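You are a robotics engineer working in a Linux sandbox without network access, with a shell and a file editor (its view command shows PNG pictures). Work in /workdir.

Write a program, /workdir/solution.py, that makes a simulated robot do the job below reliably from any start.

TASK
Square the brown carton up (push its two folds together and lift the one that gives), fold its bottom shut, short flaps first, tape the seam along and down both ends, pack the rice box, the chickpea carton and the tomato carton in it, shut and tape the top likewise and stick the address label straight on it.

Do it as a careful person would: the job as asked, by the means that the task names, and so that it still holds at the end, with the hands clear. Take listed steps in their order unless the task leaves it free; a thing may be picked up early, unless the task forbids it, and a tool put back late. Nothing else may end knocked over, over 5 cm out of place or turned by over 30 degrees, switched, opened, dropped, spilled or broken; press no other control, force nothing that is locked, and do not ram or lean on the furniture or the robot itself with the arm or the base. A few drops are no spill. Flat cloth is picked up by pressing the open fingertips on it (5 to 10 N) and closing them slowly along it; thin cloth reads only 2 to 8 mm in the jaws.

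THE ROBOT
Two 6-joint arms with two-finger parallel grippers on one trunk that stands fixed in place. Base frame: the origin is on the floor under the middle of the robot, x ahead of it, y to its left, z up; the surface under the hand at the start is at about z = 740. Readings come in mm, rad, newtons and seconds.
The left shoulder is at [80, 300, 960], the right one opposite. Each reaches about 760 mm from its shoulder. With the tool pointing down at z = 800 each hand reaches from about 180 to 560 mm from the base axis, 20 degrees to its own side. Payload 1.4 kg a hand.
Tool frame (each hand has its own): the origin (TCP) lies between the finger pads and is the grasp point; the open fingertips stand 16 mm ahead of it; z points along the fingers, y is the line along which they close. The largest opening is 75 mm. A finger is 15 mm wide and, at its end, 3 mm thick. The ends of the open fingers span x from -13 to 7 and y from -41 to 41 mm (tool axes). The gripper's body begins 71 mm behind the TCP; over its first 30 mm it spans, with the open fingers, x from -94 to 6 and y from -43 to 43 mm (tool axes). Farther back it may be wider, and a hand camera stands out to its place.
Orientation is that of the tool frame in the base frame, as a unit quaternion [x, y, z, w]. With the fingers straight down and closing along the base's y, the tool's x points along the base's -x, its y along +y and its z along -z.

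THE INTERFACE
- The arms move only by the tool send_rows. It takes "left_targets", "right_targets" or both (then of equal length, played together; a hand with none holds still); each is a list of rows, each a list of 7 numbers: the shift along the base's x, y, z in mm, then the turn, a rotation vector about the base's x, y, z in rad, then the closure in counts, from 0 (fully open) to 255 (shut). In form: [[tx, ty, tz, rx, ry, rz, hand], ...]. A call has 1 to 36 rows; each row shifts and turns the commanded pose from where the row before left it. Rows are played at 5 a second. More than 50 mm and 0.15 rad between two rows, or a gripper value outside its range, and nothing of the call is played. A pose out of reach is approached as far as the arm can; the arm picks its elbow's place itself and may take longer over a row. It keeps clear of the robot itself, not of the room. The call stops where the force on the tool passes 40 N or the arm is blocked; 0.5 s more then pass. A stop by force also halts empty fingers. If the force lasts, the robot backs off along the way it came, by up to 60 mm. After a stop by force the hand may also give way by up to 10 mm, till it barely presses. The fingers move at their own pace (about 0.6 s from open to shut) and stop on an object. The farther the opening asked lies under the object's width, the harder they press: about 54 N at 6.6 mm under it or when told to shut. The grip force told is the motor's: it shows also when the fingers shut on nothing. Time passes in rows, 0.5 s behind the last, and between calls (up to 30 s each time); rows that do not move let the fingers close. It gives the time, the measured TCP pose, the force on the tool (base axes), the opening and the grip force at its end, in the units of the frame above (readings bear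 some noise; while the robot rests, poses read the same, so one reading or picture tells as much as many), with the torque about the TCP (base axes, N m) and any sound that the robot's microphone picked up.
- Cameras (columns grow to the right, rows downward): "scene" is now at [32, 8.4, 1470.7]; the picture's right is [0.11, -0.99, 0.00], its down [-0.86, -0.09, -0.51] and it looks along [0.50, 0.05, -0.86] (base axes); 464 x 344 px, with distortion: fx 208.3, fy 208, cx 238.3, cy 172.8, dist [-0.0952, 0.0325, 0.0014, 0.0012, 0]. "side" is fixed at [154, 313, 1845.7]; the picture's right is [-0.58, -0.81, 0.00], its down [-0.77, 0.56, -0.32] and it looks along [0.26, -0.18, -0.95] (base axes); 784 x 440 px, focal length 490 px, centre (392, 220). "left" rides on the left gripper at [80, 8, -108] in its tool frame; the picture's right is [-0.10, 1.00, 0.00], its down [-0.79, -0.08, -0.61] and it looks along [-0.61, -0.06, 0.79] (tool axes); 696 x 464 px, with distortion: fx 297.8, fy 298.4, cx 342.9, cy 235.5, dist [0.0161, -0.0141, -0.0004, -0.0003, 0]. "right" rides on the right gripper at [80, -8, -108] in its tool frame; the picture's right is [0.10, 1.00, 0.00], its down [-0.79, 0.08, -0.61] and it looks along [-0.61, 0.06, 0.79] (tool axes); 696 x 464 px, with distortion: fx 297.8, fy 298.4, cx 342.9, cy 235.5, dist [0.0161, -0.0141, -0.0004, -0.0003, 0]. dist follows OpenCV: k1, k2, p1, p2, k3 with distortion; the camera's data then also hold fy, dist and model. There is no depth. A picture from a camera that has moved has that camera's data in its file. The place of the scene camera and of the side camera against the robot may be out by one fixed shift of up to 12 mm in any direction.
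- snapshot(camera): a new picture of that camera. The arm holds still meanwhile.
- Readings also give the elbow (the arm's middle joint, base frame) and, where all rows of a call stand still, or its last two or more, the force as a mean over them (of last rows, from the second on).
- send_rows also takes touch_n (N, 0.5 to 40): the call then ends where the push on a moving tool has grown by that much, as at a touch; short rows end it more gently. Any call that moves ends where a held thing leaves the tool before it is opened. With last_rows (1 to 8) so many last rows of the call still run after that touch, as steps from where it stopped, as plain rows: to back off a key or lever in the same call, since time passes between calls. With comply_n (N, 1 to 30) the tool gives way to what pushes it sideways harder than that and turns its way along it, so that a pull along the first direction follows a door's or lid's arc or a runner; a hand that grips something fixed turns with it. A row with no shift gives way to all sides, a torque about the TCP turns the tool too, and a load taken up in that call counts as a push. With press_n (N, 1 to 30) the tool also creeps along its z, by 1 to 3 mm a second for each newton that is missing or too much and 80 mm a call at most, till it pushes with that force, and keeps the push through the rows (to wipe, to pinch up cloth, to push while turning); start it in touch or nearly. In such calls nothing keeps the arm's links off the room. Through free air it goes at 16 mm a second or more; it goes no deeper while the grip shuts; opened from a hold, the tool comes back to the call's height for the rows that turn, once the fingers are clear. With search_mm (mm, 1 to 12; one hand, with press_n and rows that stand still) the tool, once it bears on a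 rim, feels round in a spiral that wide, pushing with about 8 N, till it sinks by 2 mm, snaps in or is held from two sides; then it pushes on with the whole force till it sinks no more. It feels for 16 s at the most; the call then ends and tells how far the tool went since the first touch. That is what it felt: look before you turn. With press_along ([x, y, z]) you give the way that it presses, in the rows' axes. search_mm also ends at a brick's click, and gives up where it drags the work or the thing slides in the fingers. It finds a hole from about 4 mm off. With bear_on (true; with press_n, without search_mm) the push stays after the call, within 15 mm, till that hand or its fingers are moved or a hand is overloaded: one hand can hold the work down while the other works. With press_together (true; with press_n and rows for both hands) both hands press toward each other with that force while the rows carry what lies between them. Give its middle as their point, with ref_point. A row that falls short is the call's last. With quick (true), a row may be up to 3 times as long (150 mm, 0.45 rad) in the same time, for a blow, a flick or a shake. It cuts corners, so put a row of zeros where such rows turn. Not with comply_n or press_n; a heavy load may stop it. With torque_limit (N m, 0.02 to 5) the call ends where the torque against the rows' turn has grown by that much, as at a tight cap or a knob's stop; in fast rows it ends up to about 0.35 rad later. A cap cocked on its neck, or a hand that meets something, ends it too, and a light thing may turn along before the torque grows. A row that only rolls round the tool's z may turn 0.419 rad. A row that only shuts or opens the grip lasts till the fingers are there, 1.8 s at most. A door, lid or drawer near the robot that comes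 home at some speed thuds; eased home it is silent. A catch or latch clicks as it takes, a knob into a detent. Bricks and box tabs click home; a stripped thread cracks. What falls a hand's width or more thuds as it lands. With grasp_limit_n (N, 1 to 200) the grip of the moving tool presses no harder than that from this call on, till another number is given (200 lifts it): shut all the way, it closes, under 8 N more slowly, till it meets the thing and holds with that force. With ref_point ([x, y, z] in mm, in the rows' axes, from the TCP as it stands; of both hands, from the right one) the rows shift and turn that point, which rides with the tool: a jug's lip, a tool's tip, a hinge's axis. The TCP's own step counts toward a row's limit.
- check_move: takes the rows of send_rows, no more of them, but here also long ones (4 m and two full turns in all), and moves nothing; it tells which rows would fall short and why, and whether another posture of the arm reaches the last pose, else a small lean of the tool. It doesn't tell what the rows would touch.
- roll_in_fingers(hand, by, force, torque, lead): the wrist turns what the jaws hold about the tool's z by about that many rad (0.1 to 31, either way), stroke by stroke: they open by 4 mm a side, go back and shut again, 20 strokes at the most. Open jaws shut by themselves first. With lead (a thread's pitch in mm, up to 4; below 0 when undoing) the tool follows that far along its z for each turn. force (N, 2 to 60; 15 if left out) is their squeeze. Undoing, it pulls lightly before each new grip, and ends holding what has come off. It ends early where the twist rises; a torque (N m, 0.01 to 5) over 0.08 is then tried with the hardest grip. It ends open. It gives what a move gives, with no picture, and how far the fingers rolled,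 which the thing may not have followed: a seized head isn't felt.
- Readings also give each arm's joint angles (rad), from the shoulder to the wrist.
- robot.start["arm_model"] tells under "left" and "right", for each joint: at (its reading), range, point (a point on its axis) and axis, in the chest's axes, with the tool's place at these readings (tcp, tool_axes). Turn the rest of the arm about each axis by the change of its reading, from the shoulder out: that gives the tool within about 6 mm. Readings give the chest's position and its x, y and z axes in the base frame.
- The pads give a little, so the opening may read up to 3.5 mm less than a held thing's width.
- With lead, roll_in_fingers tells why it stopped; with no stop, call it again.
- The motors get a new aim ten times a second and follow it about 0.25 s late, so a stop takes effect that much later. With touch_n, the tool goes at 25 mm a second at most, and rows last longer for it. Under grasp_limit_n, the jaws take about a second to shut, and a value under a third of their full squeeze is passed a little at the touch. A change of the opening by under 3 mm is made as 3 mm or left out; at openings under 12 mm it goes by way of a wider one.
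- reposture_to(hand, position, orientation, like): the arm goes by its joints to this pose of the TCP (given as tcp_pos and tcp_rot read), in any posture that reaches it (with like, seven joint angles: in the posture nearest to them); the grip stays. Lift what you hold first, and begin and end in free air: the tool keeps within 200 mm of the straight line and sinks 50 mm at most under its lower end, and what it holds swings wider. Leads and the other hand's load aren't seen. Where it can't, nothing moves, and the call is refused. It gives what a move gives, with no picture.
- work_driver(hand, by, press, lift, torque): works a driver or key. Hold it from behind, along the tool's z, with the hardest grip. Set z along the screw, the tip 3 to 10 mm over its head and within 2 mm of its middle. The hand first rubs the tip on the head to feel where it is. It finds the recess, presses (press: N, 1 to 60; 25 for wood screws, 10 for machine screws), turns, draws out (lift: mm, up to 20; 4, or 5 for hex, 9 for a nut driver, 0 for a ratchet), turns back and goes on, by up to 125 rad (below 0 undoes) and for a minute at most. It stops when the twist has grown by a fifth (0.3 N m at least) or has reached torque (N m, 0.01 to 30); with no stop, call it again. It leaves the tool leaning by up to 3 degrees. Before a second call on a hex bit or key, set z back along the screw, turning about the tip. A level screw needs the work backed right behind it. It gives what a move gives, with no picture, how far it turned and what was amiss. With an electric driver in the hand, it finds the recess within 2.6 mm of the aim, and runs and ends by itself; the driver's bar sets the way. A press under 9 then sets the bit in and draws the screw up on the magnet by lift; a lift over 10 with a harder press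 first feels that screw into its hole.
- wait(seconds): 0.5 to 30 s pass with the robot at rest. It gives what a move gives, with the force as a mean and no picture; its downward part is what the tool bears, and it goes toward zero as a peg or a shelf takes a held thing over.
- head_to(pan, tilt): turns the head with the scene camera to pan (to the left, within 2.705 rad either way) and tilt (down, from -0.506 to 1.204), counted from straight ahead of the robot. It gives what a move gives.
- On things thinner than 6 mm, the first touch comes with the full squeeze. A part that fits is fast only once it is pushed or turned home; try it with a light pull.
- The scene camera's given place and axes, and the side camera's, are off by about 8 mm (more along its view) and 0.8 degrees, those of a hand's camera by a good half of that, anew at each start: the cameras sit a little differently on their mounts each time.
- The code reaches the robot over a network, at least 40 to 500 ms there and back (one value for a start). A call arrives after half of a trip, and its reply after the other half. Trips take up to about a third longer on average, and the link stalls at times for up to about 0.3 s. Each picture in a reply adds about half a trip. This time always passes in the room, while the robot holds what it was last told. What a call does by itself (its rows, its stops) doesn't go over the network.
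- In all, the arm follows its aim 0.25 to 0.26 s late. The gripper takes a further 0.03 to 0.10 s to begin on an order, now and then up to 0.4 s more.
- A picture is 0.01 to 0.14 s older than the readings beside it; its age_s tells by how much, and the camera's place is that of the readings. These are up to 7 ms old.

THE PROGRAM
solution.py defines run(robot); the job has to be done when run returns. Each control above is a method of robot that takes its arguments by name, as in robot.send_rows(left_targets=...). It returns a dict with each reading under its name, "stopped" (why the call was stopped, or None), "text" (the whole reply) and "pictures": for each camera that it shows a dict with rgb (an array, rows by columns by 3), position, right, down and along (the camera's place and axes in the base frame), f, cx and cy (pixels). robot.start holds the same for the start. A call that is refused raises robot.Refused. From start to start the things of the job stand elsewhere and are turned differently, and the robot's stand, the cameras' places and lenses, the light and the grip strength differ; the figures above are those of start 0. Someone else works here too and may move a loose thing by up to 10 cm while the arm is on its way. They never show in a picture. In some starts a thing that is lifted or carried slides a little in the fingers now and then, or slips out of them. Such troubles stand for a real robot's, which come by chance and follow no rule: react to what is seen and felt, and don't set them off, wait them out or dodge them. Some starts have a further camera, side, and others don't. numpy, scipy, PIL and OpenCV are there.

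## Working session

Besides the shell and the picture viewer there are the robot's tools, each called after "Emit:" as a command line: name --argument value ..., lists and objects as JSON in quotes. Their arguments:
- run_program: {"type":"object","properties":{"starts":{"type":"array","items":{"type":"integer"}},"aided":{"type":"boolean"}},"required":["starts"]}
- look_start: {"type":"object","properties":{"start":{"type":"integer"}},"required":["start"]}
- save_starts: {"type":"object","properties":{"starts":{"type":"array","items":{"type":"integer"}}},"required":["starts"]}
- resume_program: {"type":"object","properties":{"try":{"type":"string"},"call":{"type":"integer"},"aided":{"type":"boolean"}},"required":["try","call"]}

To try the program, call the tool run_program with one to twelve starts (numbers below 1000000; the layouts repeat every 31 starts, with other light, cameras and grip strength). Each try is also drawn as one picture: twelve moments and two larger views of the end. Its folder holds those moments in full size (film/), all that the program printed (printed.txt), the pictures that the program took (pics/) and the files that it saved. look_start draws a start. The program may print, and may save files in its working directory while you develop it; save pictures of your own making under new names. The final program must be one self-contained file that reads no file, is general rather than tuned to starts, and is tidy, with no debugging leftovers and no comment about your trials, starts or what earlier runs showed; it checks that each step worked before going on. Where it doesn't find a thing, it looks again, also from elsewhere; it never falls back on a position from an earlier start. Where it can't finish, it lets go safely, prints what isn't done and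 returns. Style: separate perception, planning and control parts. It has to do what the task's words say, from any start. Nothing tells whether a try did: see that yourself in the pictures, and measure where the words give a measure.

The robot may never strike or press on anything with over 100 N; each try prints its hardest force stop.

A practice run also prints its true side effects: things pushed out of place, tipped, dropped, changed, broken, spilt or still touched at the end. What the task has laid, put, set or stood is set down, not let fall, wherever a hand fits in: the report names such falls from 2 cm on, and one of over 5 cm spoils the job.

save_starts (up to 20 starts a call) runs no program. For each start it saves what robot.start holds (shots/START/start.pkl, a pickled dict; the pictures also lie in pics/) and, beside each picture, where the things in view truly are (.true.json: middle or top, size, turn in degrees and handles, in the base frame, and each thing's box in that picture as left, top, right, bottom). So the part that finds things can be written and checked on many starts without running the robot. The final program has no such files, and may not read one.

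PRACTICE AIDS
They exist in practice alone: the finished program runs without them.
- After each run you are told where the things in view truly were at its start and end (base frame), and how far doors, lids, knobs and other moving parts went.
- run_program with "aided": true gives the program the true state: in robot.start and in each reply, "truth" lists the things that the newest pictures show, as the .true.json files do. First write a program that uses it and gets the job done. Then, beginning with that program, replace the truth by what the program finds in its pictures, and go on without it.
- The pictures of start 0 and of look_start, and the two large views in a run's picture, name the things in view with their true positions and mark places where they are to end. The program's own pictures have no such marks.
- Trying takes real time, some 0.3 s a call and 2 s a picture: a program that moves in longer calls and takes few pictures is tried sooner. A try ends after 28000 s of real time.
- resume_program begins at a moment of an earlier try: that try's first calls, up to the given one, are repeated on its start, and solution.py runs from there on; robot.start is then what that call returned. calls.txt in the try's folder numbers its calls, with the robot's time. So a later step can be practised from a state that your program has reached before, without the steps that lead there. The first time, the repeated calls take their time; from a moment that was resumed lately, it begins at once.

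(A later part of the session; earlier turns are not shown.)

```bash
cd /workdir && cat src/00_base.py src/05_camera.py src/10_shapes.py src/12_things.py
```

```text
import itertools

import cv2
import numpy as np
from scipy.sparse.csgraph import dijkstra
from scipy.spatial.transform import Rotation as Rot

HANDS = ("left", "right")
SIDE = {"left": 1.0, "right": -1.0}
EX, EY, EZ = np.eye(3)
TABLE = 740.0
TIP = np.array([1.0, 0.0, 16.0])  # the fingertips in the tool frame


class Failure(Exception):
    """A step that could not be finished."""


def vec(*a):
    return np.array(a, float)


def unit(v):
    v = np.asarray(v, float)
    return v / np.linalg.norm(v)


def turn(axis, deg):
    """Rotation matrix about an axis."""
    return Rot.from_rotvec(unit(axis) * np.radians(deg)).as_matrix()


def frame(z, y):
    """Tool orientation with the fingers along z, closing as nearly as can be along y."""
    z = unit(z)
    y = unit(np.asarray(y, float) - z * np.dot(y, z))
    return np.column_stack([np.cross(y, z), y, z])


def frame_zx(z, x):
    """Tool orientation with the fingers along z and the camera's side towards x."""
    return frame(z, np.cross(z, x))


def rotvec(R):
    return Rot.from_matrix(R).as_rotvec()


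def wrap(deg, period=360.0):
    return (deg + period / 2) % period - period / 2


class ArmModel:
    """Closed-form kinematics of one arm, elbow up."""
    RANGE = np.array([[-2.583, 2.583], [-1.536, 2.059], [0.035, 3.054],
                      [-1.536, 1.536], [0.035, 3.107], [-2.059, 2.059]])
    UPPER, FORE, BEND = 264.0, float(np.hypot(245.0, 60.0)), float(np.arctan2(60.0, 245.0))
    SPRING = np.array([330.0, 330.0, 330.0, 13.5, 13.3, 9.5])  # N m per rad

    def __init__(self, hand):
        self.base = vec(60.0, 300.0 * SIDE[hand], 960.0)

    def solve(self, p, R):
        """Joint angles, and the least distance to a joint's end (rad; below 0: out of reach)."""
        x, z = R[:, 0], R[:, 2]
        wrist = p - 166.3 * z - 44.0 * x
        d = wrist - self.base
        q1 = np.arctan2(d[1], d[0])
        r, t = vec(np.cos(q1), np.sin(q1), 0), vec(-np.sin(q1), np.cos(q1), 0)
        pitch = np.arctan2(z @ r, z[2]) % (2 * np.pi)
        a = np.sin(pitch) * r + np.cos(pitch) * EZ
        q5 = np.pi / 2 + np.arcsin(np.clip(z @ t, -1, 1))
        x0 = np.cos(pitch) * r - np.sin(pitch) * EZ
        q6 = np.arctan2(-x0 @ R[:, 1], x0 @ x)
        j4 = wrist - 74.0 * a
        shoulder = self.base + 20.0 * r
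        e = j4 - shoulder
        dist = np.linalg.norm(e)
        c = (dist ** 2 - self.UPPER ** 2 - self.FORE ** 2) / (2 * self.UPPER * self.FORE)
        bend = np.arccos(np.clip(c, -1, 1))
        q2 = np.arctan2(e @ r, e[2]) - np.arctan2(self.FORE * np.sin(bend), self.UPPER + self.FORE * np.cos(bend))
        q3 = bend + self.BEND
        q = vec(q1, q2, q3, pitch - q2 - q3, q5, q6)
        margin = min(np.min(q - self.RANGE[:, 0]), np.min(self.RANGE[:, 1] - q),
                     (self.UPPER + self.FORE - 3 - dist) / 100.0)
        return q, margin

    def margin(self, p, R):
        return self.solve(p, R)[1]

    def links(self, q):
        """Tool position and orientation, elbow, fourth joint and wrist at joint angles (any leading shape)."""
        q = np.moveaxis(np.asarray(q, float), -1, 0)[..., None]
        r, t = np.cos(q[0]) * EX + np.sin(q[0]) * EY, np.cos(q[0]) * EY - np.sin(q[0]) * EX
        along = lambda angle: np.sin(angle) * r + np.cos(angle) * EZ
        elbow = self.base + 20 * r + self.UPPER * along(q[1])
        j4 = elbow + self.FORE * along(q[1] + q[2] - self.BEND)
        a, b = along(q[1] + q[2] + q[3]), along(q[1] + q[2] + q[3] + np.pi / 2)
        wrist = j4 + 74 * a
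        z, c = np.sin(q[4]) * a - np.cos(q[4]) * t, np.cos(q[4]) * a + np.sin(q[4]) * t
        x, y = np.cos(q[5]) * b + np.sin(q[5]) * c, np.cos(q[5]) * c - np.sin(q[5]) * b
        return wrist + 166.3 * z + 44 * x, np.stack([x, y, z], -1), elbow, j4, wrist

    def place(self, q):
        """The tool pose at these joint angles."""
        return self.links(q)[:2]

    def joints(self, pose):
        return np.clip(self.solve(*pose[:2])[0], self.RANGE[:, 0], self.RANGE[:, 1])

    def pushing(self, p, R, loads):
        """The pose to command so that the soft arm, at (p, R), exerts forces at points of the tool frame."""
        if not loads:
            return p, R
        q = self.solve(p, R)[0]
        ps, Rs = self.place(q + np.vstack([np.zeros(6), np.eye(6) * 1e-5]))
        torque = np.zeros(6)
        for force, local in loads:
            points = ps + Rs @ np.asarray(local, float)
            torque += (points[1:] - points[0]) @ force / 1e-2
        p1, R1 = self.place(q + torque / self.SPRING)
        return p + p1 - ps[0], R1 @ Rs[0].T @ R


# ---------------------------------------------------------------- perception: cameras

class View:
    """One picture with its camera's place and lens."""

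    def __init__(self, pic):
        self.rgb = np.ascontiguousarray(pic["rgb"])
        self.origin = np.array(pic["position"], float)
        self.axes = Rot.from_matrix(np.column_stack([pic["right"], pic["down"], pic["along"]])).as_matrix()
        self.K = np.array([[pic["f"], 0, pic["cx"]], [0, pic.get("fy", pic["f"]), pic["cy"]], [0, 0, 1.0]])
        self.dist = np.array(pic.get("dist", np.zeros(5)), float)

    def project(self, points):
        """Pixels of base-frame points (any leading shape)."""
        c = (np.asarray(points, float) - self.origin) @ self.axes
        depth = np.maximum(c[..., 2], 1e-3)
        x, y = np.clip(c[..., 0] / depth, -2.2, 2.2), np.clip(c[..., 1] / depth, -2.2, 2.2)
        k1, k2, p1, p2, k3 = self.dist
        r2 = x * x + y * y
        gain = 1 + r2 * (k1 + r2 * (k2 + r2 * k3))
        u = x * gain + 2 * p1 * x * y + p2 * (r2 + 2 * x * x)
        v = y * gain + p1 * (r2 + 2 * y * y) + 2 * p2 * x * y
        return np.stack([self.K[0, 0] * u + self.K[0, 2], self.K[1, 1] * v + self.K[1, 2]], -1)

    def rays(self, pixels):
        pixels = np.asarray(pixels, float)
        n = cv2.undistortPoints(pixels.reshape(-1, 1, 2), self.K, self.dist).reshape(-1, 2)
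        return (np.column_stack([n, np.ones(len(n))]) @ self.axes.T).reshape(pixels.shape[:-1] + (3,))

    def on_plane(self, pixels, height, normal=EZ):
        """Where the pixels' rays meet the plane normal . p = height."""
        d = self.rays(pixels)
        return self.origin + d * ((height - self.origin @ normal) / (d @ normal))[..., None]

    def sample(self, points, image=None):
        """The picture's values at a grid of base-frame points."""
        uv = self.project(points).astype(np.float32)
        return cv2.remap(self.rgb if image is None else image, uv[..., 0], uv[..., 1], cv2.INTER_LINEAR)


def grid(origin, row_step, column_step, rows, columns):
    r, c = np.mgrid[:rows, :columns]
    return np.asarray(origin, float) + r[..., None] * row_step + c[..., None] * column_step


# ---------------------------------------------------------------- planning: shapes and clearance

class Box:
    """An oriented box; axes is a rotation matrix or a heading in degrees."""

    def __init__(self, centre, size, axes=0.0):
        self.centre, self.half = np.array(centre, float), np.array(size, float) / 2
        self.axes = turn(EZ, axes) if np.isscalar(axes) else axes

    @property
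    def pose(self):
        return self.centre, self.axes

    def distance(self, points):
        d = np.abs((points - self.centre) @ self.axes) - self.half
        return np.linalg.norm(np.maximum(d, 0), axis=-1) + np.minimum(d.max(-1), 0)

    def corners(self):
        return self.centre + (np.array(list(itertools.product((-1, 1), repeat=3))) * self.half) @ self.axes.T

    def moved(self, pose):
        """This box, given in the frame of a pose, in the base frame."""
        return Box(pose[0] + pose[1] @ self.centre, 2 * self.half, pose[1] @ self.axes)

    def spheres(self):
        """Rows of centre and radius that fill the box."""
        r = np.clip(self.half.min(), 10, 22)
        spans = [np.linspace(-max(h - r, 0), max(h - r, 0), int(np.ceil(h / r))) for h in self.half]
        centres = self.centre + np.array(list(itertools.product(*spans))) @ self.axes.T
        return np.column_stack([centres, np.full(len(centres), r * 1.1)])


def compose(pose, local):
    return pose[0] + pose[1] @ local[0], pose[1] @ local[1]


def inverse(pose):
    return -pose[1].T @ pose[0], pose[1].T


def raised(pose, height):
    return pose[0] + EZ * height, pose[1]


def tool_at(R, point, local=TIP):
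    """The tool pose that puts a point of the tool frame at a point of the base frame."""
    return np.asarray(point, float) - R @ np.asarray(local, float), R


def heading(direction):
    return np.degrees(np.arctan2(direction[1], direction[0]))


# Spheres (x, y, z, radius) in the tool frame; a finger's y counts outward from its pad.
FINGER = np.array([[1, 1.5, 14, 2], [-7, 2, 8, 2.5], [1, 4, 2, 5], [-15, 3, -3, 4], [-2, 7, -12, 8],
                   [-22, 6, -14, 7], [-5, 11, -28, 11], [-26, 11, -30, 11], [-46, 9, -33, 10], [-66, 9, -43, 10],
                   [-84, 9, -47, 9], [-6, 13, -45, 12], [-30, 13, -46, 12], [-55, 13, -48, 11]], float)
PALM = np.array([[x, y, -65, 13] for x in (-7, -32, -56, -81) for y in (-30, 0, 30)]
                + [[-44, 0, z, 29] for z in (-95, -120, -145, -166)] + [[-80, 0, -88, 17]]
                + [[x, 0, -116, 9] for x in (0, 20, 40, 60)] + [[85, 0, -113, 19]], float)
NOTHING = np.zeros((0, 4))
ARM = {h: ArmModel(h) for h in HANDS}


def arm_spheres(hand, q, opening, held=NOTHING):
    """Spheres that fill a hand, what it holds, its wrist and forearm, at joint angles (any leading shape)."""
    p, R, elbow, j4, wrist = ARM[hand].links(q)
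    outer = FINGER + vec(0, opening / 2, 0, 0)
    local = np.vstack([outer, outer * vec(1, -1, 1, 1), PALM, held])
    across = np.cross(EZ, wrist - ARM[hand].base)
    back = np.cross((wrist - j4) / 74, across / np.linalg.norm(across, axis=-1, keepdims=True))
    links = [wrist + 45 * back, wrist + 68 * back, (wrist + j4) / 2 + 35 * back] + \
            [j4 + (elbow - j4) * k for k in np.linspace(0, 1, 6)]
    centres = np.concatenate([p[..., None, :] + local[:, :3] @ np.swapaxes(R, -1, -2), np.stack(links, -2)], -2)
    radii = np.concatenate([local[:, 3], [33, 33, 30, 42, 42, 42, 42, 45, 48]])
    return np.concatenate([centres, np.broadcast_to(radii[:, None], centres.shape[:-1] + (1,))], -1)


def spheres_at(hand, poses, opening, held=NOTHING):
    return arm_spheres(hand, [ARM[hand].joints(pose) for pose in poses], opening, held)


def reach(hand, poses):
    """The least joint margin over these poses."""
    return min(ARM[hand].margin(*pose[:2]) for pose in poses)


def clearance(spheres, boxes):
    return min([np.min(b.distance(spheres[..., :3]) - spheres[..., 3]) for b in boxes] + [1e3])


def gap_between(one, other):
    """Least gap between two sets of spheres, for each leading index."""
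    d = np.linalg.norm(one[..., :, None, :3] - other[..., None, :, :3], axis=-1)
    return np.min(d - one[..., :, None, 3] - other[..., None, :, 3], axis=(-1, -2))


def route(hand, start, end, opening, held, boxes, other, room=40.0):
    """Joint angles from start to end that keep clear of the boxes and of the other arm's spheres."""
    def gaps(q):
        s = arm_spheres(hand, q, opening, held)
        return np.stack([np.min(b.distance(s[..., :3]) - s[..., 3], -1) for b in boxes] + [gap_between(s, other)], -1)

    def line(a, b):
        return np.linspace(a, b, int(np.abs(b - a).max() / 0.07) + 2)

    limits, ends = ARM[hand].RANGE, np.array([start, end])
    at_ends = gaps(ends) - 2

    def free(q):
        away = np.abs(q[:, None] - ends).max(-1)[..., None] * 60
        return np.all(gaps(q) >= np.minimum(room, np.min(at_ends + away, 1)), -1)

    if free(line(start, end)).all():
        return line(start, end)[1:]
    rng = np.random.default_rng(0)
    around = start + (end - start) * rng.choice([0, 0.5, 1], (420, 1))
    nodes = around + rng.normal(size=(420, 6)) * vec(0.6, 0.6, 0.6, 1, 0.7, 0.7) * rng.uniform(0.1, 1, (420, 1))
    nodes = np.clip(nodes, limits[:, 0] + 0.12, limits[:, 1] - 0.12)
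    nodes = np.vstack([ends, nodes[free(nodes)]])
    cost = np.linalg.norm((nodes[:, None] - nodes) * vec(1, 1, 1, 0.6, 0.5, 0.3), axis=-1) ** 1.2 + 0.15
    passed = set()
    for _ in range(600):
        before, path = dijkstra(cost, indices=1, return_predecessors=True)[1], [0]
        if before[0] < 0:
            break
        while path[-1] != 1:
            path.append(before[path[-1]])
        for edge in zip(path, path[1:]):
            if edge not in passed and not free(line(nodes[edge[0]], nodes[edge[1]])).all():
                cost[edge] = cost[edge[::-1]] = 0
                break
            passed.add(edge)
        else:
            return np.vstack([line(nodes[i], nodes[j])[1:] for i, j in zip(path, path[1:])])
    return route(hand, start, end, opening, held, boxes, other, room - 15) if room > 20 else None


# ---------------------------------------------------------------- planning: the things of the job

RICE, CHICKPEA, TOMATO, GUN, FEEDER = "rice box", "chickpea carton", "tomato carton", "tape gun", "label feeder"
ITEMS = {RICE: (135, 56, 40), CHICKPEA: (125, 56, 42), TOMATO: (95, 54, 38)}
HAND_FOR = {RICE: "left", CHICKPEA: "left", TOMATO: "right", GUN: "right"}

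# The gun's frame, as it lies: x to its nose, z up, the origin in the middle of its outline.
GUN_PARTS = [Box((-89, -17, 0), (128, 26, 36)), Box((36, 7.5, 0), (104, 104, 58)), Box((112, -30, 0), (82, 62, 58))]
GUN_HEIGHT, GUN_WEIGHT, GUN_MASS_CENTRE = 29.0, 4.4, vec(20, 0, 0)
ROLLER, ROLLER_RADIUS = vec(141.5, -50.5, 0), 12.0

# The feeder in the frame of the label that lies on it: y away from the label's free end.
LABEL = (76.0, 114.0)
FEEDER_HEIGHT = 75.0
FEEDER_PARTS = [Box((0, 26, -37.5), (120, 118, 75)), Box((0, 0, 0), LABEL + (3,))]


class Carton:
    """The carton's measures and where it is. Its frame: x along the seams, y from its top to its bottom."""
    LENGTH, WIDTH, BOARD, FLAP = 240.0, 170.0, 3.5, 85.0
    SHORT_HINGE, LONG_HINGE, END = 47.0, 50.5, 123.5

    def __init__(self, xy, psi, tip=0.0, flat=False, shut=0, spread=0.0):
        """psi: heading of its x. tip: 0 on its side, 90 bottom up, 270 upright. shut: how many of its ends are.
        spread: how far the upper short flaps lean outward."""
        self.psi, self.tip, self.flat, self.shut, self.spread = psi, tip, flat, shut, spread
        self.left = turn(EZ, psi)[:, 0]
        self.ahead = np.cross(self.left, EZ)
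        self.axes = turn(EZ, psi) @ turn(EX, tip)
        bottom, top = (self.LONG_HINGE + (self.BOARD / 2 if shut > k else self.FLAP) for k in (0, 1))
        if flat:
            self.local = Box((-self.WIDTH / 2, 0, 0), (self.LENGTH + self.WIDTH, bottom + top, 14))
        else:
            self.local = Box((0, (bottom - top) / 2, 0),
                             (self.LENGTH + 2 * self.BOARD, bottom + top, self.WIDTH + 2 * self.BOARD))
        self.centre = vec(xy[0], xy[1], TABLE - np.min(self.local.corners() @ self.axes[2]))
        self.pose = self.centre, self.axes
        self.box = self.local.moved(self.pose)
        self.rim = self.centre[2] + self.LONG_HINGE + self.BOARD / 2  # the upper face when it stands shut

    def but(self, **changes):
        return Carton(**{**dict(xy=self.centre, psi=self.psi, tip=self.tip, flat=self.flat, shut=self.shut,
                                spread=self.spread), **changes})

    def point(self, left, ahead, height):
        """A point by its offsets from the carton's middle and its height in the base frame."""
        return self.centre * vec(1, 1, 0) + self.left * left + self.ahead * ahead + EZ * height

    def offsets(self, point):
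        """How far a point lies to the left of the middle of the upper face, ahead of it and over it."""
        d = point - self.point(0, 0, self.rim)
        return vec(d @ self.left, d @ self.ahead, d[2])

    def parts(self):
        return [self.box] + [self.short_flap(side, -self.spread) for side in (1, -1) if self.spread]

    def body(self):
        """All of the standing carton that is below its upper flaps."""
        height = self.rim - TABLE
        return Box(self.point(0, 0, TABLE + height / 2), 2 * self.local.half * vec(1, 0, 0) + vec(0, self.WIDTH + 7, height), self.psi)

    def on_long_flap(self, away, angle, along, out):
        """A point of the upper far (away = 1) or near (away = -1) long flap when that is folded in by the angle."""
        up = EZ * np.cos(np.radians(angle)) - self.ahead * away * np.sin(np.radians(angle))
        return self.point(along, away * self.WIDTH / 2, self.rim - self.BOARD / 2) + up * out

    def on_short_flap(self, side, angle, across, out):
        """A point of the upper left (side = 1) or right (side = -1) short flap when that is folded in by the angle."""
        up = EZ * np.cos(np.radians(angle)) - self.left * side * np.sin(np.radians(angle))
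        return self.point(side * self.LENGTH / 2, across, self.rim - 1.5 * self.BOARD) + up * out

    def short_flap(self, side, angle):
        return Box(self.on_short_flap(side, angle, 0, self.FLAP / 2), (self.BOARD, self.WIDTH, self.FLAP),
                   turn(self.ahead, side * angle) @ turn(EZ, self.psi))

    def shell(self):
        """The walls and the flaps of the open carton."""
        height = 2 * self.LONG_HINGE
        return [part for k in (1, -1) for part in (
            Box(self.point(0, k * (self.WIDTH + self.BOARD) / 2, self.centre[2] + self.FLAP / 2),
                (self.LENGTH, self.BOARD, height + self.FLAP), self.psi),
            Box(self.point(k * (self.LENGTH + self.BOARD) / 2, 0, self.centre[2]), (self.BOARD, self.WIDTH, height), self.psi),
            self.short_flap(k, -self.spread))]

    def long_flap(self, away, angle):
        return Box(self.on_long_flap(away, angle, 0, self.FLAP / 2), (self.LENGTH, self.BOARD, self.FLAP),
                   turn(self.left, -away * angle) @ turn(EZ, self.psi))


class Room:
    """Where everything is believed to be."""
    FIXED = [Box((800, 0, TABLE - 100), (1200, 2400, 200)), Box((0, 0, 850), (320, 830, 84)),
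             Box((0, 0, 1200), (70, 70, 700)), Box((60, 300, 930), (110, 110, 130)), Box((60, -300, 930), (110, 110, 130))]

    def __init__(self):
        self.poses = {}
        self.sizes = dict(ITEMS)  # length, width and height as each item lies
        self.carton = None
        self.edge = 250.0  # the table's front

    @property
    def carton_in_way(self):
        return self.carton is not None and not self.carton.flat

    def parts(self, name):
        return {GUN: GUN_PARTS, FEEDER: FEEDER_PARTS}.get(name) or [Box((0, 0, 0), self.sizes[name])]

    def boxes(self, *without):
        """The obstacles but for the named ones."""
        found = [part.moved(pose) for name, pose in self.poses.items() if name not in without for part in self.parts(name)]
        if "carton" not in without:
            found += self.carton.parts() if self.carton else [Box((600, 0, TABLE), (800, 1600, 160))]
        back = Box((self.edge + 600, -50, TABLE + 200), (400, 560, 400))
        return found + [back] + self.FIXED[("table" in without):]

    def spheres(self, name, pose):
        return np.vstack([part.moved(pose).spheres() for part in self.parts(name)])
```

```bash
cd /workdir && cat src/15_plans.py
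```

```text
# ---------------------------------------------------------------- planning: grasps, places and paths

def fitness(hand, poses, opening, boxes, held=NOTHING):
    """1 for poses well within reach and clear of the boxes, 0 or less for those that are not."""
    margin = reach(hand, poses) / 0.2
    if margin <= 0:
        return margin
    return min(1.0, margin, clearance(spheres_at(hand, poses, opening, held), boxes) / 25)


class Plan:
    """fit: the lowest score among the choices made; the plan can be played if that is above zero."""
    fit = 1.0

    def choose(self, candidates, score):
        top, choice = max(((score(c), c) for c in candidates), key=lambda pair: pair[0])
        self.fit = min(self.fit, top)
        return choice

    def checked(self):
        print('    plan', type(self).__name__, round(self.fit, 2))  # DEV
        if self.fit <= 0:
            raise Failure("no way found for " + type(self).__name__.lower())
        return self


def between(start, goal, k):
    """The carton on its way from one rest to another."""
    return start.but(xy=start.centre + (goal.centre - start.centre) * k, psi=start.psi + (goal.psi - start.psi) * k,
                     tip=start.tip + (goal.tip - start.tip) * k)


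def leaning(hand, point, lean):
    """A tool orientation that points down, leaning away from the arm's shoulder."""
    return turn(EZ, heading(point - ARM[hand].base)) @ turn(EY, -lean) @ frame(-EZ, EY)


def along_seam(hand, carton, tilt, lean):
    """A tool that comes from its own end of the carton, tilted from upright, with the camera outward."""
    outward = carton.left * SIDE[hand]
    return turn(carton.left, -lean) @ frame_zx(-EZ - outward * np.tan(np.radians(tilt)), outward)


def pressed(pose, force):
    """A waypoint at which the fingertips push down."""
    return pose[0], pose[1], [(-EZ * force, TIP)]


# ---- things in one hand

def grasp_from_above(point, lean, yaw=0):
    """A tool pose in a lying thing's frame that closes across the thing's y; with no yaw the camera is towards -x."""
    return np.array(point, float), turn(EZ, yaw) @ turn(EY, -lean) @ frame(-EZ, EY)


TAPING_GRASP = grasp_from_above((-45, -17, -5), 0, 180)


def grasps_of(room, name):
    if name == GUN:
        return [grasp_from_above((-80, -17, -3), lean) for lean in (10, 20, 30)]
    return [grasp_from_above((0, 0, room.sizes[name][2] / 2 - 8), lean, yaw) for lean in (5, 15, 25, 35) for yaw in (0, 180)]


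def grasp_fitness(room, name, pose, grasp):
    tool = compose(pose, grasp)
    others = room.boxes(name, "table") if room.carton_in_way else room.boxes(name, "table", "carton")
    return fitness(HAND_FOR[name], [tool, raised(tool, 60)], 75, others)


class Moving(Plan):
    """A grasp that serves both where a thing is and where it is to go."""

    def __init__(self, room, name, place):
        self.place = place
        self.grasp = self.choose(grasps_of(room, name), lambda g: min(
            grasp_fitness(room, name, pose, g) for pose in (room.poses[name], place)))


def parking(room, name, keep_clear, next_grasps):
    """The move to the nearest place that is clear of some spheres and where one of the next grasps is easy."""
    now, hand = room.poses[name], HAND_FOR[name]
    others = room.boxes(name, "table")
    places = [(vec(x, SIDE[hand] * y, now[0][2]), turn(EZ, yaw)) for x in range(280, 660, 20) for y in range(240, 740, 20)
              for yaw in range(-180, 180, 15)]
    places.sort(key=lambda p: np.linalg.norm(p[0] - now[0]) + 30 * np.linalg.norm(p[1] - now[1]))
    for least in (0.7, 0.3):
        for place in places:
            parts = [part.moved(place) for part in room.parts(name)]
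            if parts[len(parts) // 2].corners()[:, 0].min() < room.edge + 10:
                continue
            grasps = [g for g in next_grasps if reach(hand, [compose(place, g)]) > 0.2 * least]
            if not grasps or clearance(keep_clear, parts) < 25 or clearance(room.spheres(name, place), others) < 35:
                continue
            if any(grasp_fitness(room, name, place, g) > least for g in grasps):
                plan = Moving(room, name, place)
                if plan.fit > least / 2:
                    return plan
    raise Failure("no free place for the " + name)


# ---- opening the carton

class Dragging(Plan):
    """Two fingertips pressed on the flat carton slide it over the table."""

    def __init__(self, room, goal):
        way = [between(room.carton, goal, k) for k in np.linspace(0, 1, 6)]
        boxes, self.paths = room.boxes("table", "carton"), {}
        for hand, spots in (("left", (70, 95, 40)), ("right", (-240, -265, -200))):
            def path(choice):
                points = [c.point(choice[0], -choice[1], TABLE + 12) for c in way]
                return [tool_at(leaning(hand, p, choice[2]), p) for p in points]

            self.paths[hand] = path(self.choose(itertools.product(spots, (0, 20, 35), (5, 12, 20)), lambda c: fitness(
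                hand, path(c) + [raised(path(c)[0], 50)], 0, boxes) - c[2] / 200))


class Squaring(Plan):
    """Fingertip paths that raise the flat carton: the left tip at the fold that stays down, the right at the other."""
    OUTSIDE, BEYOND = 28.0, 133.0

    def __init__(self, room, carton):
        self.carton = carton
        boxes = room.boxes(GUN, "table", "carton", *ITEMS)

        def score(hand, **choice):
            vars(self).update(choice)
            return fitness(hand, self.sweep(hand), 0, boxes)

        self.lean = self.choose((15, 20, 8), lambda c: score("left", lean=c))
        self.swing = self.choose(range(0, 60, 5), lambda c: score("right", swing=c))

    def tool(self, hand, tilt):
        c = self.carton
        R = turn(c.ahead, -SIDE[hand] * tilt)
        R = R @ turn(c.left, -self.lean) if hand == "left" else turn(EZ, -self.swing) @ R
        return R @ frame(-EZ, c.left)

    def spoke(self, angle):
        """The direction of the end walls when the carton is open by that angle."""
        return EZ * np.sin(np.radians(angle)) - self.carton.left * np.cos(np.radians(angle))

    def fold(self, hand, angle):
        c = self.carton
        low = c.point(c.LENGTH / 2, 0, TABLE)
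        return low if hand == "left" else low - c.left * c.LENGTH + self.spoke(angle) * c.WIDTH + EZ * c.BOARD

    def at(self, hand, angle):
        tilts = (36, 36, 45, 45) if hand == "left" else (45, 55, 55, 45)
        return tool_at(self.tool(hand, np.interp(angle, (0, 30, 90, 120), tilts)), self.fold(hand, angle))

    def outside(self, hand):
        """Where a fingertip comes down to the table."""
        point = self.fold(hand, 0) + self.carton.left * SIDE[hand] * self.OUTSIDE
        return tool_at(self.at(hand, 0)[1], vec(point[0], point[1], TABLE))

    def sweep(self, hand):
        return [raised(self.outside(hand), 60), self.outside(hand)] + \
               [self.at(hand, a) for a in (0, 30, 60, 90) + (() if hand == "left" else (self.BEYOND,))]


# ---- the carton between both hands

class Clamping(Plan):
    """A way of holding the carton between both hands by its end walls, and the poses of the line between them."""
    OUTSIDE, LIFT = 26.0, 14.0
    opening = 0.0

    def at(self, hand, pose, outside=0.0):
        return compose(pose, tool_at(self.tools[hand], EX * SIDE[hand] * (Carton.END + outside)))

    def sweep(self, hand):
        return [self.at(hand, pose) for pose in self.way[::3]] + [self.at(hand, end, self.OUTSIDE) for end in self.ends]

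    def follow(self, start, goal, spot, steps):
        """The way of a spot of the carton's frame."""
        cartons = [between(start, goal, k) for k in np.linspace(0, 1, steps)]
        poses = [(c.centre + c.axes @ spot, turn(EZ, c.psi) @ turn(EX, c.tip - start.tip)) for c in cartons]
        self.ends, self.way = (poses[0], poses[-1]), [raised(pose, self.LIFT) for pose in poses]

    def tumble(self, start, goal, spot, steps):
        """The way of a spot from which the carton swings a quarter turn; it comes down rolling over its lowest edge."""
        corners = start.local.corners() * vec(0, 1, 1)
        edge = corners[np.argmin(corners @ between(start, goal, 0.5).axes[2])]
        first, last = (c.centre + c.axes @ edge for c in (start, goal))
        shares, poses = np.linspace(0, 1, steps), []
        for k in shares:
            c = between(start, goal, k)
            poses.append((first + (last - first) * min(1, 2 * k) + c.axes @ (spot - edge),
                          turn(EZ, c.psi) @ turn(EX, min(110 * k, 75))))
        self.ends = poses[0], poses[-1]
        self.way = [raised(pose, np.interp(k, (0, 0.35, 0.6, 1), (14, 24, 6, 4))) for k, pose in zip(shares, poses)]


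class Standing(Clamping):
    """Open fingers keep the carton square while they stand it bottom up."""
    opening, force, SPLAY = 60.0, 10.0, 14.0

    def __init__(self, room, goal, start=None):
        start, boxes, self.tools = start or room.carton, room.boxes("carton", GUN, *ITEMS), {}

        def score(choice):
            back = turn(EX, choice[0]) @ EZ
            self.follow(start, goal, EZ * choice[1], 19)
            for h in HANDS:
                self.tools[h] = frame_zx(-SIDE[h] * EX + back * np.tan(np.radians(self.SPLAY)), -back)
            return min(fitness(h, self.sweep(h), self.opening, boxes) for h in HANDS) - choice[1] / 400

        score(self.choose(itertools.product(range(85, 125, 5), (0, 20, 40)), score))


class Carrying(Clamping):
    """Closed fingertips carry the braced carton. They hold it where it hangs the way it is to be set down."""
    SPOTS = {(90, 180): (-8, -62), (180, 270): (-36, 0), (90, 90): (10, 0), (180, 180): (-13, -30), (270, 270): (-10, 0)}

    def __init__(self, room, goal):
        start, boxes, self.tools = room.carton, room.boxes("carton"), {}
        self.force = 10.0 if start.shut == 2 else 6.0
        spot = vec(0, *self.SPOTS[start.tip, goal.tip])
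        if start.tip == goal.tip:
            self.follow(start, goal, spot, 10)
        else:
            self.tumble(start, goal, spot, 22)
        for hand in HANDS:
            def score(lean):
                self.tools[hand] = turn(EX, -lean) @ frame(-EZ - EX * SIDE[hand] * np.tan(np.radians(50)), EX)
                return fitness(hand, self.sweep(hand), 0, boxes) - abs(lean - 30) / 1000

            score(self.choose(range(0, 110, 10), score))


# ---- flaps

def short_flap_path(hand, carton, angles, across=0.0):
    """A closed fingertip takes a short flap through these angles."""
    return [tool_at(along_seam(hand, carton, np.interp(angle, (40, 100, 145, 175), (60, 40, 22, 4)), 10 - across / 5),
                    carton.on_short_flap(SIDE[hand], angle, across, 60)) for angle in angles]


def spreading_path(hand, carton):
    """A closed fingertip bends a short flap outward."""
    R = turn(carton.ahead, -SIDE[hand] * 12) @ turn(carton.left, -18) @ frame(-EZ, carton.left)
    poses = [tool_at(R, carton.on_short_flap(SIDE[hand], angle, 0, 62)) for angle in np.linspace(30, -80, 8)]
    return [raised(poses[0], 55)] + poses


class Folding(Plan):
    """The right fingertips draw the far long flap shut while the left ones push the near one against them."""
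    ANGLES = (-26, 0, 18, 34, 52, 70, 90)

    def __init__(self, room, along, holding=None):
        """holding: where the right hand holds a short flap down while the left one begins."""
        self.room, self.along = room, along
        self.holding = holding and spheres_at("right", [holding], 0)

        def together(pair):
            fit = min(pair[0][0], pair[1][0])
            return fit if fit <= 0 else min(fit, gap_between(pair[0][2], pair[1][2]).min() / 50)

        pair = self.choose(itertools.product(*(self.options(hand) for hand in HANDS)), together)
        self.paths = {hand: option[1] for hand, option in zip(HANDS, pair)}

    def options(self, hand):
        choices = itertools.product((-20, 0, 20, 40), (35, 45, 55, 65), (-90, -45, 0, 45, 90))
        return sorted((self.option(hand, *choice) for choice in choices), key=lambda option: -option[0])[:16]

    def option(self, hand, swing, lean, roll):
        """Score, poses and spheres of a path: a lead-in, the flap's angles and a way off."""
        c, away = self.room.carton, -SIDE[hand]
        points = [c.on_long_flap(away, a, self.along, np.interp(a, (0, 90), (70, 58))) for a in self.ANGLES]
        R = turn(EZ, away * swing) @ leaning(hand, points[0], lean) @ turn(EZ, roll)
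        points = [points[0] + (EZ * 36 if away > 0 else -c.ahead * 15)] + points + [points[-1] + EZ * 75]
        poses = [tool_at(R, p) for p in points]
        margin = reach(hand, poses) / 0.4
        if margin <= 0:
            return margin, poses, None
        s = spheres_at(hand, poses, 0)
        gaps = [clearance(s[:1], [c.long_flap(away, 0)]) * 2, clearance(s, self.room.boxes("carton")),
                clearance(s[:, 2 * len(FINGER):], [c.body()])]
        gaps += [clearance(s[k + 1], [c.long_flap(-away, a)]) + 8 for k, a in enumerate(self.ANGLES[:-2])]
        if hand == "left" and self.holding is not None:
            gaps.append(gap_between(s[:6], self.holding).min() / 2)
        return min(1.0, margin, min(gaps) / 25), poses, s


# ---- packing

class Packing(Plan):
    """An item's way over a spread short flap and down to its place near the right end, where the left flap misses it."""
    PLACES = {RICE: (1, 0), CHICKPEA: (-1, 0), TOMATO: (0, 42)}  # the side of the carton, and the height of what lies below
    ALONG, ACROSS, TILT = -33.0, 42.0, 13.0

    def __init__(self, room, name):
        self.carton, self.hand, self.box = room.carton, HAND_FOR[name], room.parts(name)[0]
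        self.away, self.floor = self.PLACES[name]
        options = []
        for grasp in self.grasps(self.box.half[2]):
            fit, pitch = max((self.inside(grasp, pitch) - pitch / 1000, pitch) for pitch in (0, 10, 20, 30))
            options += [(fit, turned(grasp, yaw), grasp, pitch) for yaw in (0, 180)]
        _, self.grasp, *self.choice = self.choose(
            options, lambda o: min(o[0], grasp_fitness(room, name, room.poses[name], o[1])))

    @staticmethod
    def grasps(top):
        return [grasp_from_above((-back, 0, top - 6), lean) for lean in (8, 14, 20, 26) for back in (-15, 0, 12)]

    def item(self, along, across, height, pitch=0.0):
        """The item's pose at a height over its place; near a wall it tilts so that the hand stays clear."""
        c, across = self.carton, across * self.away
        R = turn(c.left, -self.TILT * across) @ turn(EZ, heading(-SIDE[self.hand] * c.left)) @ turn(EY, -pitch)
        low = np.min(self.box.corners() @ R[2])
        return c.point(along, across * self.ACROSS, TABLE + 2 * c.BOARD + self.floor + height - low), R

    def way(self, grasp, pitch):
        side, over = SIDE[self.hand], 180 - self.floor
        steps = [(side * 190, 0, over, pitch), (side * 50, 0, over - 15, pitch), (self.ALONG, 0.5, 70, pitch / 2),
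                 (self.ALONG, 1, 45), (self.ALONG, 1, 0)]
        return [compose(self.item(*step), grasp) for step in steps]

    def inside(self, grasp, pitch):
        way = self.way(grasp, pitch)
        spheres, shell = spheres_at(self.hand, way, 56), self.carton.shell()
        gaps = clearance(spheres[:3], shell), clearance(spheres[3:], shell[1:3] + shell[4:])
        return min(1.0, reach(self.hand, way) / 0.25, min(gaps) / 15)


def turned(pose, yaw):
    return compose((np.zeros(3), turn(EZ, yaw)), pose)


# ---- tape and label

class Taping(Plan):
    """The gun's roller goes up the right wall, along the seam and down the left wall; the left hand steadies the carton."""
    WALL, TAIL, FIRST_NOSE = Carton.END + ROLLER_RADIUS, 55.0, -18.0
    ROLLER_IN_TOOL = compose(inverse(TAPING_GRASP), (ROLLER, np.eye(3)))[0]

    def __init__(self, room):
        self.room, self.carton = room, room.carton
        self.offset = vec(-4, 0, 10)  # where the readings put the roller less where it is: along, across, up
        self.gun = room.spheres(GUN, inverse(TAPING_GRASP))
        self.beside = (-self.WALL - 75, TABLE + ROLLER_RADIUS - self.carton.rim, self.FIRST_NOSE)
        self.level, self.hold = self.beyond_gun()
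        self.stops = [(-40, 0), (25, 58), (70, (58 + self.level) / 2), (Carton.END - 14, self.level)]  # along, nose
        first = [self.at(-self.WALL - 20, height, self.FIRST_NOSE) for height in (-self.TAIL, 25)]
        top = [self.at(along, ROLLER_RADIUS, nose) for along, nose in self.stops]
        self.fit = min(self.fit, fitness("right", first + top, 24, room.boxes("carton", GUN), self.gun),
                       reach("right", [self.at(*self.beside)]) / 0.2,
                       reach("left", [self.on_seam(80, 56), self.on_seam(0, 40)]) / 0.2)

    def at(self, along, height, nose, press=(0, 0)):
        """A waypoint by the roller's place, the nose's angle from straight down, and the push to the left and down."""
        c = self.carton
        u = -EZ * np.cos(np.radians(nose)) - c.left * np.sin(np.radians(nose))
        R = np.column_stack([u, np.cross(-c.ahead, u), -c.ahead])
        gun = tool_at(R, c.point(*(vec(along, 0, c.rim + height) + self.offset)), ROLLER)
        return compose(gun, TAPING_GRASP) + ([(c.left * press[0] - EZ * press[1], self.ROLLER_IN_TOOL)],)

    def roller(self, tool):
        """Where the roller is at a pose of the tool: along, across, up."""
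        return self.carton.offsets(tool[0] + tool[1] @ self.ROLLER_IN_TOOL) - self.offset

    def on_seam(self, height, tilt):
        """The open left fingers, one on each long flap."""
        c = self.carton
        return tool_at(along_seam("left", c, tilt, 0), c.point(50, 0, c.rim + height))

    def beyond_gun(self):
        """The nose's angle at the last corner, and the left fingertips on the far flap with the arm passing over the gun."""
        c, guns = self.carton, {}
        for level in (100, 94, 88, 82, 76):
            last = [self.at(Carton.END - 10, 25, level), self.at(self.WALL + 10, -10, level - 4),
                    self.at(self.WALL + 10, -self.TAIL, level - 16)]
            guns[level] = (spheres_at("right", last, 24, self.gun),
                           fitness("right", last, 24, self.room.boxes("carton", GUN), self.gun))

        def pose(along, swing, lean, roll):
            point = c.point(along, 55, c.rim)
            return tool_at(turn(EZ, swing) @ leaning("left", point, lean) @ turn(EZ, roll), point)

        def score(choice):
            (gun, fit), hold = guns[choice[0]], pose(*choice[1:])
            fit = min(fit, reach("left", [hold, raised(hold, 35)]) / 0.25)
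            if fit <= 0:
                return fit
            s = spheres_at("left", [hold], 0)[0]
            return min(fit, clearance(s[2 * len(FINGER):], [c.body()]) / 20, (gap_between(s, gun).min() - 20) / 45)

        choice = self.choose(itertools.product(guns, (-40, -10, 20), (-20, 0), (25, 32, 39, 46), (45, 90)), score)
        return choice[0], pose(*choice[1:])


class Labelling(Plan):
    """The left hand pinches the label's free end and lays it on the near half of the top; the right one presses it down."""
    ACROSS, PITCH, DEPTH = -36.0, 30.0, 15.0

    def __init__(self, room):
        self.carton = c = room.carton
        self.place = c.point(0, self.ACROSS, c.rim), turn(EZ, heading(-c.ahead))

        def score(choice):
            self.pitch, self.roll = choice
            taking = [self.taking(room.poses[FEEDER], *at) for at in ((0, 0), (0, 70), (60, 30))]
            return min(fitness("left", taking, 30, room.boxes(FEEDER)),
                       fitness("left", [self.laying(5), self.laying(90)], 0, room.boxes("carton"))) - self.pitch / 300

        score(self.choose(itertools.product((10, 20, 30, 40), (1, -1)), score))

    def pinch(self, pitch):
        """The left tool in the label's frame."""
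        return tool_at(turn(EX, -pitch) @ frame(EY, EZ * self.roll), EY * (self.DEPTH - LABEL[1] / 2))

    def taking(self, label, back=0.0, height=0.0):
        p, R = compose(label, self.pinch(self.pitch))
        return p - label[1][:, 1] * back + EZ * height, R

    def laying(self, height, back=0.0):
        p, R = compose(self.place, self.pinch(self.PITCH))
        return p + EZ * height + self.carton.left * back, R

    def pressing(self, along, across):
        c = self.carton
        return tool_at(along_seam("right", c, 30, 10), c.point(along, self.ACROSS + across, c.rim))


REST = {h: (vec(230, SIDE[h] * 520, 990), turn(EZ, SIDE[h] * 50) @ frame(vec(0.3, 0, -1), EY)) for h in HANDS}
```

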